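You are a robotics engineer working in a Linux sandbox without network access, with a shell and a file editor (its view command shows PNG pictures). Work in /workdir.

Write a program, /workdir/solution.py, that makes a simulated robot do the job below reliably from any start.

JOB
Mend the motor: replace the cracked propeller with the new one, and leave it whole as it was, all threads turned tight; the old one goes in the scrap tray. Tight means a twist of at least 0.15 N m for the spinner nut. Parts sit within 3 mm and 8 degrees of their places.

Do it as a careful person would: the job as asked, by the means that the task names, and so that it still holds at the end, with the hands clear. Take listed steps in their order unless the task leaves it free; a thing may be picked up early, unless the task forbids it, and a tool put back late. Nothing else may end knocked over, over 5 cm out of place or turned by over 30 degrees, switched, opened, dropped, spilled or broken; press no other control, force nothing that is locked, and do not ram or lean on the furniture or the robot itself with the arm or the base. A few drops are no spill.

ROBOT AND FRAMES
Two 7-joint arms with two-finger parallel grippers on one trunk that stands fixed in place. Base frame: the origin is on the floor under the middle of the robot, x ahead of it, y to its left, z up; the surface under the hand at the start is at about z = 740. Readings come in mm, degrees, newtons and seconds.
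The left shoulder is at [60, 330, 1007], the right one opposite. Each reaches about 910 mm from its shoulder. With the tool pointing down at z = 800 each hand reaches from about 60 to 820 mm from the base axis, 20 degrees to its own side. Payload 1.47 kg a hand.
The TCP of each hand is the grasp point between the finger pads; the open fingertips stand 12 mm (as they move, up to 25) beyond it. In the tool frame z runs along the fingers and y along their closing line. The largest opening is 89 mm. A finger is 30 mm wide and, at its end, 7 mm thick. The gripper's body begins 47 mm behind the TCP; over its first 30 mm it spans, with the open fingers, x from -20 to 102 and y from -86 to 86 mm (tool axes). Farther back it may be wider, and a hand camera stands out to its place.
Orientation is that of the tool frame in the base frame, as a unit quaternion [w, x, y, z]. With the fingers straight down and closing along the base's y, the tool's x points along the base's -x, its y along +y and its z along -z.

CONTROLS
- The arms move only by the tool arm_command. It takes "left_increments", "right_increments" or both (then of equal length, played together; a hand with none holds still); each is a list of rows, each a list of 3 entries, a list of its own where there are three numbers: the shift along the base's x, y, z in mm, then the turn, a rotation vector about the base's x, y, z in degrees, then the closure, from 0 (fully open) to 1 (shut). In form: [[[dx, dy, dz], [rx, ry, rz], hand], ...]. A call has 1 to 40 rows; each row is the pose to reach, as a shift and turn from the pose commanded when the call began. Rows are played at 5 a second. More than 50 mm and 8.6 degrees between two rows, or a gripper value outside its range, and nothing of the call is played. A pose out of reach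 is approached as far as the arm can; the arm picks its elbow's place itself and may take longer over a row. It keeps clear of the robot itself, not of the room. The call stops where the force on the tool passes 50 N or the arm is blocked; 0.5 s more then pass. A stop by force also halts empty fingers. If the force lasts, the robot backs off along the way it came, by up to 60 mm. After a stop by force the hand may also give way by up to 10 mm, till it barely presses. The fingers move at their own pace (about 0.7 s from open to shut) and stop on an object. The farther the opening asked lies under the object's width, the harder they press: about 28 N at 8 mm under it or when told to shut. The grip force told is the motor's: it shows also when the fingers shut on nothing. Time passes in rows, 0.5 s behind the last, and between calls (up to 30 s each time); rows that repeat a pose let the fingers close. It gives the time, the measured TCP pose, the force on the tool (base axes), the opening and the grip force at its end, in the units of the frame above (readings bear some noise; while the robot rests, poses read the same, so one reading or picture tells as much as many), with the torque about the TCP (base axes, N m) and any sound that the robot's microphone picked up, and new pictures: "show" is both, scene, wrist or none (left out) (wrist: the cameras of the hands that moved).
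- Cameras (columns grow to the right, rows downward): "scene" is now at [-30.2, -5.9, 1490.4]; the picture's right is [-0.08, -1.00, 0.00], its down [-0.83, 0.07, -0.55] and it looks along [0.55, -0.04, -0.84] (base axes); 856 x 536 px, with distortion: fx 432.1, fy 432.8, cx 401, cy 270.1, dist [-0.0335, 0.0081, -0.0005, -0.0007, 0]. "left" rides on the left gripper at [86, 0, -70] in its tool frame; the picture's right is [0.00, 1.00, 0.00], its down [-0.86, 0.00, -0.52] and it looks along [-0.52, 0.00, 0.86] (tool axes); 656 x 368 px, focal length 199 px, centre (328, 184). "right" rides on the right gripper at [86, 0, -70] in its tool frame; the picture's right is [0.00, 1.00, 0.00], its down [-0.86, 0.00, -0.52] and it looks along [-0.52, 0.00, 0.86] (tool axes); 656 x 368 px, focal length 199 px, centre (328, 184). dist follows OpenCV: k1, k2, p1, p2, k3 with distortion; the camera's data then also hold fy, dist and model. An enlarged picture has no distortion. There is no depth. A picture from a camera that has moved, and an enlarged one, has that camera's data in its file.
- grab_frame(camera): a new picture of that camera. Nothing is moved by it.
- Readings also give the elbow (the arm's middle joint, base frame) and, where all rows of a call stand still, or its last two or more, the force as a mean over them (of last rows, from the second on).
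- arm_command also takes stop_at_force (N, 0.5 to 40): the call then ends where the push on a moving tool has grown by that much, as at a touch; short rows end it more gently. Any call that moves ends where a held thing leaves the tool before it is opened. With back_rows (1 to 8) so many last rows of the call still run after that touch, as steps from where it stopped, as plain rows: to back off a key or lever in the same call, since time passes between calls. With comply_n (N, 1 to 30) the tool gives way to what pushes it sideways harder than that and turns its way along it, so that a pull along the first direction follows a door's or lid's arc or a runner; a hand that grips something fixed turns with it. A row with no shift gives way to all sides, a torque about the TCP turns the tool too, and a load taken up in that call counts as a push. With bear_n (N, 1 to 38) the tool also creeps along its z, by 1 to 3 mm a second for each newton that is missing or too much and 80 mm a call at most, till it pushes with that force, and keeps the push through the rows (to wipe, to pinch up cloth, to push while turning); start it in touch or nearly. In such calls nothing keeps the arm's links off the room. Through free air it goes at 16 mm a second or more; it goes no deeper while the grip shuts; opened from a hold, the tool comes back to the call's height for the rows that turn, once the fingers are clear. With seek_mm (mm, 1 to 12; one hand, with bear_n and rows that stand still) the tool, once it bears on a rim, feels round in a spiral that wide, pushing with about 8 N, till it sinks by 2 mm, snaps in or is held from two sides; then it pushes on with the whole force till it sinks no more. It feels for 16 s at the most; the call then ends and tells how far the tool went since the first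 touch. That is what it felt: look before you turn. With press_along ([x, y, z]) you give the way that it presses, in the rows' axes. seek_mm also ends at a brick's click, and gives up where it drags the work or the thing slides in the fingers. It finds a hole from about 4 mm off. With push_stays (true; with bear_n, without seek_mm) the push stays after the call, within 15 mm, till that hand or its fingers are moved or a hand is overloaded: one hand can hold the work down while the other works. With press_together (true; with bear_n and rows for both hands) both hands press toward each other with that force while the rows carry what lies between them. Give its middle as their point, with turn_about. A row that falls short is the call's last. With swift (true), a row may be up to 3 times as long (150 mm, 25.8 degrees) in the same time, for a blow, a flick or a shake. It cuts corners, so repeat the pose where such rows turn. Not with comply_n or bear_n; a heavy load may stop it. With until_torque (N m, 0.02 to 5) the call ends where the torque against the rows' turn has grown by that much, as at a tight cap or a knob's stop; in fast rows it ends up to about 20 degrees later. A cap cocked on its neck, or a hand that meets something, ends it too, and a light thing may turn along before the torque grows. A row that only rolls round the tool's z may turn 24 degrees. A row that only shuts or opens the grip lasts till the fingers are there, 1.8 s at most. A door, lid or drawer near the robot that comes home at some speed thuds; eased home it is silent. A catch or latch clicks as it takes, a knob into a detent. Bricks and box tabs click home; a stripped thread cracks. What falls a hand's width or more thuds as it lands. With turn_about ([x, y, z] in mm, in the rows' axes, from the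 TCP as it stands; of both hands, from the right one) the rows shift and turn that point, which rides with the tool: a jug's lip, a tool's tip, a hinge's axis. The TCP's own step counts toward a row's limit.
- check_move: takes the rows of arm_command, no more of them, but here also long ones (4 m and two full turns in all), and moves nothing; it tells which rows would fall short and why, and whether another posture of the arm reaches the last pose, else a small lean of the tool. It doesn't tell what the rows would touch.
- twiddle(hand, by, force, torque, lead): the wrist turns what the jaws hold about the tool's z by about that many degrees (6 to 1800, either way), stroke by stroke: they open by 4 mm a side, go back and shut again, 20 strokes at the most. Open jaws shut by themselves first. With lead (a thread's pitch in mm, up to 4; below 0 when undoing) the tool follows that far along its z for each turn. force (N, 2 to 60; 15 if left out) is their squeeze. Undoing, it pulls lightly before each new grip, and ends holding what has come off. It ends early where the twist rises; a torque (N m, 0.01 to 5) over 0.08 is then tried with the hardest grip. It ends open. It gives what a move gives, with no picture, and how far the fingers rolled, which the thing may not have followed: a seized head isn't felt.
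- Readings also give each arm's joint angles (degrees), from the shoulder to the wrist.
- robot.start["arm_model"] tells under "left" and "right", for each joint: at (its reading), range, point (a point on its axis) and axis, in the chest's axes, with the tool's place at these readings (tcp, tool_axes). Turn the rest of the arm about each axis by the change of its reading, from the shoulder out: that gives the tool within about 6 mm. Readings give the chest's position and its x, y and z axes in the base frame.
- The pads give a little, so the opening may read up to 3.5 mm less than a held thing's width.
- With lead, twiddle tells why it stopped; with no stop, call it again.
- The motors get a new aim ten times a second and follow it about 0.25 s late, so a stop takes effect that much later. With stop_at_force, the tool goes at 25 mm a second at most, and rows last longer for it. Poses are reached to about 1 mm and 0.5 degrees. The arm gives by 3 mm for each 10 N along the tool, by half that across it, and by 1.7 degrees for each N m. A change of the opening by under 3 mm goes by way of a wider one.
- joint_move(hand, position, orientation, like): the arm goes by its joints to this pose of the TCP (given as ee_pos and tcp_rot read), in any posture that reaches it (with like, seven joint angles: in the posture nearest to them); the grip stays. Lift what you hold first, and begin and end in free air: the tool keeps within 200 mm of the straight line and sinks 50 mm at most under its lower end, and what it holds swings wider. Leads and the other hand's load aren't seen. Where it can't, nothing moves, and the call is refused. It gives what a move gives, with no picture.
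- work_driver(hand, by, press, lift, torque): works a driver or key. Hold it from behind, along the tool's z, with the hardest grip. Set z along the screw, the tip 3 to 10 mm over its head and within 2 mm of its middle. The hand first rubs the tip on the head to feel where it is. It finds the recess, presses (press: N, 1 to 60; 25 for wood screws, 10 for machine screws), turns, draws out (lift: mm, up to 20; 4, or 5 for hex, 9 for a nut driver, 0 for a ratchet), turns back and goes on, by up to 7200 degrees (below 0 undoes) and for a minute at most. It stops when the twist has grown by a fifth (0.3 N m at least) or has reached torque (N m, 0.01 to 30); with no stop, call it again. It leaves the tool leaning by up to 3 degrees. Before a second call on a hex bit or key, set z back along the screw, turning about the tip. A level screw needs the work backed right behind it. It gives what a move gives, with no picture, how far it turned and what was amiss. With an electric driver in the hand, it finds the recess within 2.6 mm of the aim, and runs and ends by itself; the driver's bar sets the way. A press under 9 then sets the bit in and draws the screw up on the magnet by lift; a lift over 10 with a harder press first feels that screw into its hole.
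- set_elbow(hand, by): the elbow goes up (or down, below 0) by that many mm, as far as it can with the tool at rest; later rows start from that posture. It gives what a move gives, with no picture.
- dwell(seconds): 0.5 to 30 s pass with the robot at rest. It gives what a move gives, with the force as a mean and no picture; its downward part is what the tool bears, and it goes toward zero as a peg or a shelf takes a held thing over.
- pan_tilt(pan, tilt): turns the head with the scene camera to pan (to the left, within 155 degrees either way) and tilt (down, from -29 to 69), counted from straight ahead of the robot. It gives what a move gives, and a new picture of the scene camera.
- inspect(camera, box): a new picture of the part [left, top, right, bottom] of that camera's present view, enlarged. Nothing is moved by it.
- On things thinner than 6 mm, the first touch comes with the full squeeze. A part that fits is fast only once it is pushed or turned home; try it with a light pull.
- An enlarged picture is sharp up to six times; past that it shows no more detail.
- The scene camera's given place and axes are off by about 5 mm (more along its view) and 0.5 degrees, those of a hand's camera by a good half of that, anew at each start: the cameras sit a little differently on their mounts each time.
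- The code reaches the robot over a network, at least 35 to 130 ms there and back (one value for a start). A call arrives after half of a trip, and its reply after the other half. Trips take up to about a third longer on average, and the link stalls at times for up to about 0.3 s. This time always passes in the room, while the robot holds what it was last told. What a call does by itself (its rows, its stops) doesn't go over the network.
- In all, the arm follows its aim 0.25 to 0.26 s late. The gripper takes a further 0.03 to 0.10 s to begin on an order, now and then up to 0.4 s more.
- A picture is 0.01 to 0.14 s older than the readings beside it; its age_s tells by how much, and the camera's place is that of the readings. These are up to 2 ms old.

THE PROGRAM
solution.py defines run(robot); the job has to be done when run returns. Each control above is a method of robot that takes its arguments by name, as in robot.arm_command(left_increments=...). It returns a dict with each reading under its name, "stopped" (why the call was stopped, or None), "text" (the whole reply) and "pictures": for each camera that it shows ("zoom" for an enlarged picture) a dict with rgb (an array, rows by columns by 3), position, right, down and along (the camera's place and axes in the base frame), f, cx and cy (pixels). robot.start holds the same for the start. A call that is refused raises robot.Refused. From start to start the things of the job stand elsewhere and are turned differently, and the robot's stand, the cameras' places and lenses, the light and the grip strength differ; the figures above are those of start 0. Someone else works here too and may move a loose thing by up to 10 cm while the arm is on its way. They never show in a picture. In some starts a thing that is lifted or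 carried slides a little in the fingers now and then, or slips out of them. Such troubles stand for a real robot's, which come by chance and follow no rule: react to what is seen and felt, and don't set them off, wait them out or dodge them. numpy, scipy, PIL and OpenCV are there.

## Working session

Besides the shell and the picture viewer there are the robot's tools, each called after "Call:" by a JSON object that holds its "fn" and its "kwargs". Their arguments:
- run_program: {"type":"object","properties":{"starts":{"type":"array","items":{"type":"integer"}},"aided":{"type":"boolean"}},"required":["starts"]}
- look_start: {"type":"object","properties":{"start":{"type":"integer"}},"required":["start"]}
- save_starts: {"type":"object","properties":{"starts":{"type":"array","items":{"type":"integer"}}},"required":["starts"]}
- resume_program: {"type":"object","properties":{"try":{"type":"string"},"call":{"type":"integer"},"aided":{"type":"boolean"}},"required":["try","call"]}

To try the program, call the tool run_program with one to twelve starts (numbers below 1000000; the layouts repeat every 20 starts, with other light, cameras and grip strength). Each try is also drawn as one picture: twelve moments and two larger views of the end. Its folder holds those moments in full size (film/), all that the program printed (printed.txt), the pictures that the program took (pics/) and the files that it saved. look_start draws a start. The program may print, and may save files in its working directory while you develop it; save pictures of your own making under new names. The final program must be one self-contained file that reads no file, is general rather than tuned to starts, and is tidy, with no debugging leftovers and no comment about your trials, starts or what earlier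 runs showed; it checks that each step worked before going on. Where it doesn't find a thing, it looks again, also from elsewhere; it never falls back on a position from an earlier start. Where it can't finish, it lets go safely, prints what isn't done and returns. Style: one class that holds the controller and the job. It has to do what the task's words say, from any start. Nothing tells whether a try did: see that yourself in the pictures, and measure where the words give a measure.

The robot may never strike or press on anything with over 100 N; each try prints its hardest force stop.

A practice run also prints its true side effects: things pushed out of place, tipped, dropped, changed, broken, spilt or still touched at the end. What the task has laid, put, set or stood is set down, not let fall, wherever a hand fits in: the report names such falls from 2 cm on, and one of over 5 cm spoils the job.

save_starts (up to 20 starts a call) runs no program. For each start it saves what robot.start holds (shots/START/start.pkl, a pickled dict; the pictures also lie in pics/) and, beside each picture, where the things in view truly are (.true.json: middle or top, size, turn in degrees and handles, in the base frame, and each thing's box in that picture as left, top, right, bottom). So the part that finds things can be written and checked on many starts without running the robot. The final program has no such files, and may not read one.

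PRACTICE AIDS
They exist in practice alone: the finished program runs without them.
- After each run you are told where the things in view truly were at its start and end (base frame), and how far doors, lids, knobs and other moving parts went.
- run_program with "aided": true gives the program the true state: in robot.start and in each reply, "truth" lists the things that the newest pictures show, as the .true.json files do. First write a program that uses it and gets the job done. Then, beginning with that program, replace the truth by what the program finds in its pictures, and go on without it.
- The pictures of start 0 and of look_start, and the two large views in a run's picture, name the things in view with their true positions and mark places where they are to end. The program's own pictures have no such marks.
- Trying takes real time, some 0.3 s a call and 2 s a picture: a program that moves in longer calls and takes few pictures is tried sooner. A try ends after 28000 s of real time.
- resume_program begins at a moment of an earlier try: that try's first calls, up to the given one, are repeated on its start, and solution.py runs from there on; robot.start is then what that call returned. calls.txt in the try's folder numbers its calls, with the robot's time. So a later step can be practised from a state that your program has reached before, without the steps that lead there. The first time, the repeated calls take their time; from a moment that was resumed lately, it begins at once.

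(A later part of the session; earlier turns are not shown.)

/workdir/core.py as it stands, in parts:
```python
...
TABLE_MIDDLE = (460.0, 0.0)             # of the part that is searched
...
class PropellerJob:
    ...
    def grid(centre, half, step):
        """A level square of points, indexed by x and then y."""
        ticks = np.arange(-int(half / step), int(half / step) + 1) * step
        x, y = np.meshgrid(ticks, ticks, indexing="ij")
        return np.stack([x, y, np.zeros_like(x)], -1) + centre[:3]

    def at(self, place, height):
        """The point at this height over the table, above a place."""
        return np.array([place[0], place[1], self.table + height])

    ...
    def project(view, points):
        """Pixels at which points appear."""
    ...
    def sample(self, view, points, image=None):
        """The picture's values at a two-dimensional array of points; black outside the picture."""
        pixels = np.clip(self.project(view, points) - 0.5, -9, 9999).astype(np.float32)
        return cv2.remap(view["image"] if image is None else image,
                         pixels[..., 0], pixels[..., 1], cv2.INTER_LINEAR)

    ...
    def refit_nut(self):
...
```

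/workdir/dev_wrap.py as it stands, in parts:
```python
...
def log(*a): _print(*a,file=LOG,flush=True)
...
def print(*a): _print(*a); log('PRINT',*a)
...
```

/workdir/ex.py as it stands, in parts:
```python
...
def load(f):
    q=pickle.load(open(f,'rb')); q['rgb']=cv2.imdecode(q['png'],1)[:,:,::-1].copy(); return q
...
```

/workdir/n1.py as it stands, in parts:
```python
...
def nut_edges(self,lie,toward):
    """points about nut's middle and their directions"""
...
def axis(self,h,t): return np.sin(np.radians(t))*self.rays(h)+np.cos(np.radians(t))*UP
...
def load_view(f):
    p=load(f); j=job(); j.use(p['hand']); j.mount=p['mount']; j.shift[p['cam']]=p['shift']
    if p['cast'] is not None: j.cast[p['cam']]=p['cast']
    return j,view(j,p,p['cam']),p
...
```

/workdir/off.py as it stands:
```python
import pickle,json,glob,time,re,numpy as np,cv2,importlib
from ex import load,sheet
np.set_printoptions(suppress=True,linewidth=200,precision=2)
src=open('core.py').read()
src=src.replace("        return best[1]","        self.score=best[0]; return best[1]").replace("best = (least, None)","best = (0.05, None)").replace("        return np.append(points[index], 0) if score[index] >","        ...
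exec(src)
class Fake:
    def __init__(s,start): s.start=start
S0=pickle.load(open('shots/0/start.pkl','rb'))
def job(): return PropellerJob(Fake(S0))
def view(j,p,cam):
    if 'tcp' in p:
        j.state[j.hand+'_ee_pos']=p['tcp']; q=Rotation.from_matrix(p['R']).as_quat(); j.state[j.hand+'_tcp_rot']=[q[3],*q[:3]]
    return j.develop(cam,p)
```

View /workdir/tmp/a.png

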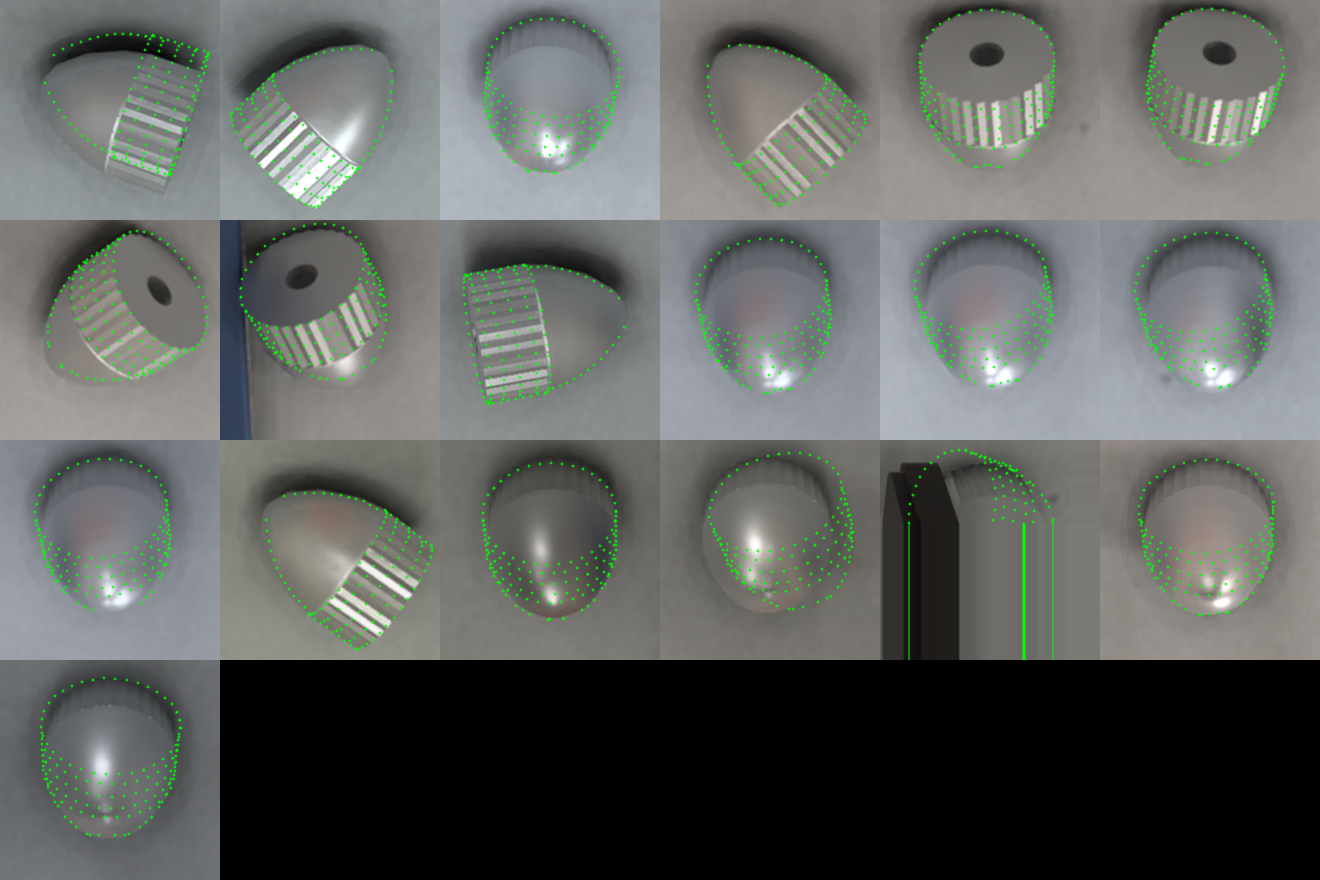

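```bash
cd /workdir && cat > n2.py <<'E'
from n1 import *
import itertools
def field(view,centre,sig,eps,hp):
    scale=view['f']/((centre-view['position'])@view['along'])
    light=np.log(view['image'].mean(-1)+0.05)
    light=cv2.GaussianBlur(light,(0,0),0.25*scale)-(cv2.GaussianBlur(light,(0,0),hp*scale) if hp else 0)
    gy,gx=np.gradient(light*scale)
    e=np.dstack([gx*gx-gy*gy,2*gx*gy])/(gx*gx+gy*gy+eps**2)[...,None]
    return cv2.GaussianBlur(e.astype(np.float32),(0,0),sig*scale)
def fit(self,views,centre,par,reach=12,floor=740,only=False):
    out=[]
    E=[[field(v,centre,s,*par) for v in views] for s in(0.7,0.3)]
    def score(E,c,half,step,h,t):
        c=np.array([c[0],c[1],floor+(12.2 if t else 15.5)]); G=self.grid(c,half,step).reshape(-1,3); s=0
        for view,e in zip(views,E):
            toward=view['position']-c; toward/=np.linalg.norm(toward)
            P,T=nut_edges(self,axis(self,h,t),toward)
            d=self.project(view,c+P+T)-self.project(view,c+P); a=2*np.arctan2(d[:,1],d[:,0])
            s=s-(self.sample(view,G[:,None]+P,e)*np.c_[np.cos(a),np.sin(a)]).sum(-1).mean(-1)/len(views)
        return s.max(),G[s.argmax()],h,t
    for H in([(0,0)],[(h,104) for h in range(0,360,12)])[:1 if only else 2]:
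        b=max((score(E[0],centre,reach,1.0,h,t) for h,t in H),key=lambda x:x[0])
        b=max((score(E[1],b[1],1.5,0.25,b[2]+dh,b[3]) for dh in((0,) if not b[3] else range(-9,10,3))),key=lambda x:x[0])
        out.append(b)
    return out
if __name__=='__main__':
    sets=[]; single=[]
    for r in sorted(glob.glob('runs/018_*')):
        for k in range(5):
            fs=sorted(glob.glob(f'{r}/d*_drop{k}.pkl'))[1:]
            L=[load_view(f) for f in fs]
            for a,b in zip(L,L[1:]): sets.append((fs[0][9:-4],a[0],[a[1],b[1]],a[2]['truth']['spinner nut']))
    for f in sorted(glob.glob('runs/015_*/d*refit_nut.pkl')):
        if load(f)['f']>300 and 'start103/d016' not in f: j,v,p=load_view(f); single.append((j,v,p['truth']['spinner nut']))
    for par in[(0.03,0),(0.03,0.8),(0.015,0.6),(0.06,0.8),(0.03,0.5)]:
        rng=np.random.default_rng(0); R=[]
        for n,j,vs,t in sets:
            c=np.array(t['centre']); s,l=fit(j,vs,c+np.append(rng.uniform(-5,5,2),0),par,8); ly=t['tilt']>50; b,o=(l,s) if ly else (s,l)
            R.append((ly,b[0],b[0]-o[0],np.linalg.norm((b[1]-c)[:2])))
        R=np.array(R); print(par)
        for ly in(0,1):
            r=R[R[:,0]==ly]; print('  lying',ly,len(r),'score min %.2f  margin min %.2f med %.2f  err med %.1f max %.1f'%(r[:,1].min(),r[:,2].min(),np.median(r[:,2]),np.median(r[:,3]),r[:,3].max()))
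        S=[(fit(j,[v],np.array(t['centre'])+[3,4,0],par,12,only=True)[0],t) for j,v,t in single]
        print('  single',np.array([s[0] for s,t in S]),np.array([np.linalg.norm((s[1]-t['centre'])[:2]) for s,t in S]).round(1))
        print('  off',np.array([max(x[0] for x in fit(j,vs,np.array(t['centre'])+[34,34,0],par,8)) for n,j,vs,t in sets[::3]]))
E
python3 n2.py
```

```text
(0.03, 0)
  lying 0 12 score min 0.29  margin min -0.01 med 0.03  err med 0.8 max 6.6
  lying 1 18 score min 0.42  margin min 0.16 med 0.31  err med 0.7 max 3.8
  single [0.37 0.36 0.41 0.4  0.36 0.4  0.41 0.38 0.4  0.37] [9.3 0.4 0.8 0.7 9.6 0.2 5.5 0.2 0.5 0.5]
  off [0.03 0.13 0.04 0.07 0.03 0.24 0.12 0.1  0.12 0.08]
(0.03, 0.8)
  lying 0 12 score min 0.31  margin min 0.12 med 0.17  err med 0.7 max 1.3
  lying 1 18 score min 0.41  margin min 0.22 med 0.34  err med 0.6 max 2.4
  single [0.37 0.37 0.41 0.37 0.32 0.41 0.39 0.4  0.38 0.35] [0.8 0.6 0.8 0.2 0.8 0.2 0.6 0.8 1.5 1.5]
  off [0.02 0.09 0.03 0.02 0.02 0.18 0.1  0.06 0.1  0.03]
(0.015, 0.6)
  lying 0 12 score min 0.37  margin min 0.16 med 0.21  err med 0.6 max 1.3
  lying 1 18 score min 0.44  margin min 0.23 med 0.37  err med 0.4 max 2.4
  single [0.42 0.44 0.46 0.43 0.38 0.48 0.45 0.48 0.44 0.4 ] [0.9 0.6 1.  0.4 0.8 0.6 0.6 0.8 1.5 1.5]
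  off [0.04 0.1  0.04 0.04 0.03 0.18 0.11 0.08 0.11 0.04]
(0.06, 0.8)
  lying 0 12 score min 0.21  margin min 0.10 med 0.13  err med 0.7 max 1.1
  lying 1 18 score min 0.31  margin min 0.16 med 0.27  err med 0.6 max 3.0
  single [0.27 0.29 0.32 0.28 0.25 0.31 0.29 0.31 0.28 0.26] [0.9 0.6 0.8 0.6 0.8 0.4 0.2 0.8 1.5 1.5]
  off [0.01 0.07 0.01 0.02 0.01 0.15 0.08 0.06 0.08 0.01]
(0.03, 0.5)
  lying 0 12 score min 0.24  margin min 0.13 med 0.16  err med 0.6 max 1.1
  lying 1 18 score min 0.33  margin min 0.16 med 0.29  err med 0.5 max 3.0
  single [0.32 0.35 0.38 0.33 0.29 0.38 0.34 0.38 0.33 0.3 ] [0.6 0.4 0.8 0.2 0.6 0.4 0.2 0.8 1.3 1.3]
  off [0.01 0.08 0.02 0.01 0.01 0.16 0.09 0.05 0.09 0.01]
```

```bash
cd /workdir && cat > n3.py <<'E'
from n2 import *
def likeness(self,view,points):
    image=self.sample(view,points)
    high,low=image.max(-1),image.min(-1)
    plain=np.float32((high>0.38)&(high-low<0.25*high))
    light=np.log(image.mean(-1)+0.05)
    local=cv2.GaussianBlur(light*plain,(0,0),5)/(cv2.GaussianBlur(plain,(0,0),5)+1e-3)
    inner=cv2.erode(plain,np.ones((3,3)))
    detail=np.minimum(np.abs(cv2.GaussianBlur(light,(0,0),0.7)-local),0.2)*inner
    return cv2.GaussianBlur(detail,(0,0),4)-0.15*cv2.GaussianBlur(1-plain,(0,0),3)
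def cands(self,view,bg,centre,reach):
    points=self.grid(self.at(centre,8),reach,2)
    s=likeness(self,view,points)
    s=s-np.maximum(ndimage.maximum_filter(likeness(self,bg,points),9),0)*W
    peaks=(s==ndimage.maximum_filter(s,15))&(s>0.01)
    o=np.argsort(-s[peaks]); return points[peaks][o],s[peaks][o],s
W=1
if __name__=='__main__':
  ims=[]
  for r in sorted(glob.glob('runs/018_*')):
    bgf=sorted(glob.glob(f'{r}/d*_survey_scene.pkl'))[-1]
    for k in range(5):
        fs=sorted(glob.glob(f'{r}/d*_drop{k}_scene.pkl'))+sorted(glob.glob(f'{r}/d*_drop{k}.pkl'))[:1]
        out=''
        for f in fs:
            j,v,p=load_view(f); c=np.array(p['truth']['spinner nut']['centre'])
            if c[2]<700: continue
            b=load(bgf); j.shift['scene']=load(fs[0])['shift']; bg=view(j,b,'scene')
            P,S,M=cands(j,v,bg,*((TABLE_MIDDLE,420) if p['cam']=='scene' else (c+[30,20,0],170)))
            d=np.linalg.norm(P[:,:2]-c[:2],axis=1); i=d.argmin()
            out+=' | %s rank %d of %d err %.0f score %.3f other %.3f'%(p['cam'][0],i,len(P),d[i],S[i],np.delete(S,i).max(initial=0))
        if out: print(r[9:],k,p['truth']['spinner nut']['tilt'],out)
E
python3 n3.py
```

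```text
start120 0 106  | s rank 0 of 5 err 11 score 0.073 other 0.036 | r rank 1 of 7 err 7 score 0.096 other 0.136
start120 1 106  | s rank 0 of 3 err 13 score 0.139 other 0.032 | r rank 1 of 9 err 7 score 0.123 other 0.164
start121 0 0  | s rank 0 of 2 err 4 score 0.106 other 0.021 | r rank 6 of 14 err 4 score 0.086 other 0.141
start125 0 0  | s rank 0 of 5 err 6 score 0.094 other 0.025 | r rank 1 of 12 err 4 score 0.087 other 0.116
start127 0 112  | s rank 0 of 4 err 3 score 0.065 other 0.021 | r rank 3 of 12 err 11 score 0.076 other 0.108
start127 1 101  | s rank 0 of 5 err 10 score 0.143 other 0.018 | r rank 0 of 8 err 6 score 0.130 other 0.111
start127 2 101  | s rank 0 of 5 err 6 score 0.140 other 0.019 | r rank 0 of 11 err 8 score 0.137 other 0.109
start127 3 101  | s rank 0 of 4 err 6 score 0.106 other 0.018 | r rank 0 of 10 err 7 score 0.126 other 0.103
start127 4 101  | s rank 0 of 2 err 11 score 0.119 other 0.018 | r rank 1 of 14 err 6 score 0.115 other 0.132
start128 0 101  | s rank 0 of 5 err 14 score 0.070 other 0.055 | l rank 2 of 17 err 8 score 0.116 other 0.123
start128 1 106  | s rank 0 of 5 err 6 score 0.093 other 0.034 | l rank 2 of 8 err 12 score 0.097 other 0.102
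start133 0 0  | s rank 0 of 4 err 3 score 0.101 other 0.027 | r rank 2 of 14 err 6 score 0.094 other 0.115
start133 1 0  | s rank 0 of 3 err 3 score 0.098 other 0.029 | r rank 2 of 10 err 4 score 0.093 other 0.115
start133 2 0  | s rank 0 of 5 err 4 score 0.105 other 0.029 | r rank 0 of 12 err 4 score 0.096 other 0.074
start133 3 0  | s rank 0 of 2 err 2 score 0.097 other 0.028 | r rank 1 of 16 err 4 score 0.095 other 0.113
start133 4 0  | s rank 0 of 4 err 11 score 0.075 other 0.028 | r rank 1 of 18 err 6 score 0.078 other 0.122
start137 0 101  | s rank 0 of 7 err 9 score 0.106 other 0.066 | r rank 0 of 6 err 7 score 0.115 other 0.090
start137 1 106  | s rank 3 of 8 err 12 score 0.041 other 0.065 | r rank 1 of 10 err 10 score 0.095 other 0.109
start138 0 0  | s rank 0 of 2 err 3 score 0.082 other 0.018 | l rank 2 of 15 err 4 score 0.064 other 0.138
```

```bash
cd /workdir && cat > n4.py <<'E'
from n2 import *
fs=sorted(glob.glob('runs/018_*/d*_drop?.pkl'))+sorted(glob.glob('runs/015_*/d*refit_nut.pkl'))+sorted(glob.glob('runs/017_*/d*lying.pkl'))
R=[]
rng=np.random.default_rng(1)
for f in fs:
    if load(f)['f']<300 or 'start103/d016' in f: continue
    j,v,p=load_view(f); t=p['truth'].get('spinner nut'); c=np.array(t['centre'])
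    s,l=fit(j,[v],c+np.append(rng.uniform(-8,8,2),0),(0.02,0.6),14); ly=t['tilt']>50; b,o=(l,s) if ly else (s,l)
    R.append((ly,b[0],b[0]-o[0],np.linalg.norm((b[1]-c)[:2])))
    if R[-1][2]<0.1 or R[-1][3]>2.2 or '017_' in f: print(f,np.array(R[-1]),b[2])
R=np.array(R)
for ly in(0,1):
    r=R[R[:,0]==ly]; print('  lying',ly,len(r),'score min %.2f  margin min %.2f med %.2f  err med %.1f max %.1f'%(r[:,1].min(),r[:,2].min(),np.median(r[:,2]),np.median(r[:,3]),r[:,3].max()))
E
python3 n4.py
```

```text
runs/018_start120/d017_drop1.pkl [1.   0.54 0.34 0.55] 219
runs/018_start121/d011_drop0.pkl [0.   0.38 0.08 0.64] 0
runs/018_start127/d011_drop0.pkl [1.   0.47 0.34 2.66] 315
runs/018_start127/d012_drop0.pkl [1.   0.47 0.24 3.11] 315
runs/018_start127/d013_drop0.pkl [1.   0.39 0.2  2.35] 321
runs/018_start127/d017_drop1.pkl [1.   0.46 0.41 1.11] 93
runs/018_start127/d026_drop3.pkl [1.   0.51 0.28 2.62] 45
runs/018_start133/d017_drop1.pkl [0.   0.4  0.09 0.49] 0
runs/018_start133/d021_drop2.pkl [0.   0.35 0.09 0.79] 0
runs/018_start133/d023_drop2.pkl [0.   0.32 0.1  0.34] 0
runs/018_start133/d027_drop3.pkl [0.   0.38 0.1  1.56] 0
runs/018_start137/d012_drop0.pkl [1.   0.47 0.25 2.44] 324
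runs/015_start102/d017_refit_nut.pkl [0.   0.42 0.11 0.8 ] 0
runs/015_start103/d019_refit_nut.pkl [0.   0.4  0.1  0.14] 0
runs/015_start107/d019_refit_nut.pkl [0.   0.42 0.08 0.4 ] 0
runs/015_start108/d017_refit_nut.pkl [0.   0.45 0.11 0.72] 0
runs/015_start109/d019_refit_nut.pkl [0.   0.41 0.09 1.37] 0
runs/017_start112/d003_lying.pkl [1.   0.49 0.27 1.89] 333
runs/017_start112/d005_lying.pkl [1.   0.56 0.28 3.16] 333
runs/017_start112/d007_lying.pkl [1.   0.57 0.31 3.17] 333
runs/017_start112/d009_lying.pkl [1.   0.53 0.3  2.95] 333
runs/017_start112/d011_lying.pkl [1.   0.46 0.23 1.15] 333
runs/017_start112/d013_lying.pkl [1.   0.55 0.3  1.73] 330
  lying 0 28 score min 0.32  margin min 0.08 med 0.11  err med 0.7 max 1.6
  lying 1 33 score min 0.39  margin min 0.17 med 0.30  err med 1.6 max 3.2
```

```bash
cd /workdir && grep -h AXIS runs/01[458]_*/log.txt | sed -E 's/AXIS \[ *([-0-9.]+) +([-0-9.]+) +([-0-9.]+) *\] ([-0-9.]+) ([0-9.]+).*/\3 \5 \4/' | awk '{printf "%.1f/%.1f ", $1-8.2,$2}'; echo; for r in runs/01[1-8]_*; do echo -n "${r#runs/}:$(grep -ohE " o 2[456]\.[0-9] [0-9.]+" $r/log.txt | awk '{if($3>m)m=$3}END{print m}') "; done; echo; grep -h "stopped: " runs/0*/log.txt | grep -oE "stopped: [^']*" | sort | uniq -c; cp core.py tmp/core_v1.py
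```

```text
739.8/740.1 739.6/739.9 739.6/739.8 739.7/739.6 739.4/739.7 739.9/739.9 739.3/739.7 739.4/739.8 740.1/739.7 740.1/739.7 739.6/739.9 740.0/739.9 739.4/739.8 740.0/739.7 739.7/739.7 739.5/739.9 739.4/740.2 739.8/739.8 739.7/739.8 739.4/740.0 739.9/740.0 740.1/739.9 739.5/739.8 
011_start13: 011_start7:27.3 012_start13:28.1 012_start7:27.1 013_start0:28.3 013_start1:26.1 013_start2:28.4 013_start3:28.6 013_start5:28.5 013_start6:28.5 013_start7:27.2 013_start8:28.3 013_start9:25.6 014_start10: 014_start11:24.4 014_start16:20.5 015_start100:28.5 015_start101:28.8 015_start102:23.3 015_start103:28.6 015_start104:28.5 015_start105:23.3 015_start106:28.2 015_start107:28.5 015_start108:28.2 015_start109:28.5 015_start110:26.3 015_start112:28.0 016_start112: 017_start112: 018_start120:29.0 018_start121:25.1 018_start125:28.4 018_start127:28.3 018_start128:28.2 018_start133:28.3 018_start134:27.2 018_start137:28.3 018_start138:25.3 018_start139: 
     36 stopped: it has come off its thread and is still held
      1 stopped: the jaws are shut, and hold nothing
     23 stopped: the twist at the wrist rose to the torque asked for
```

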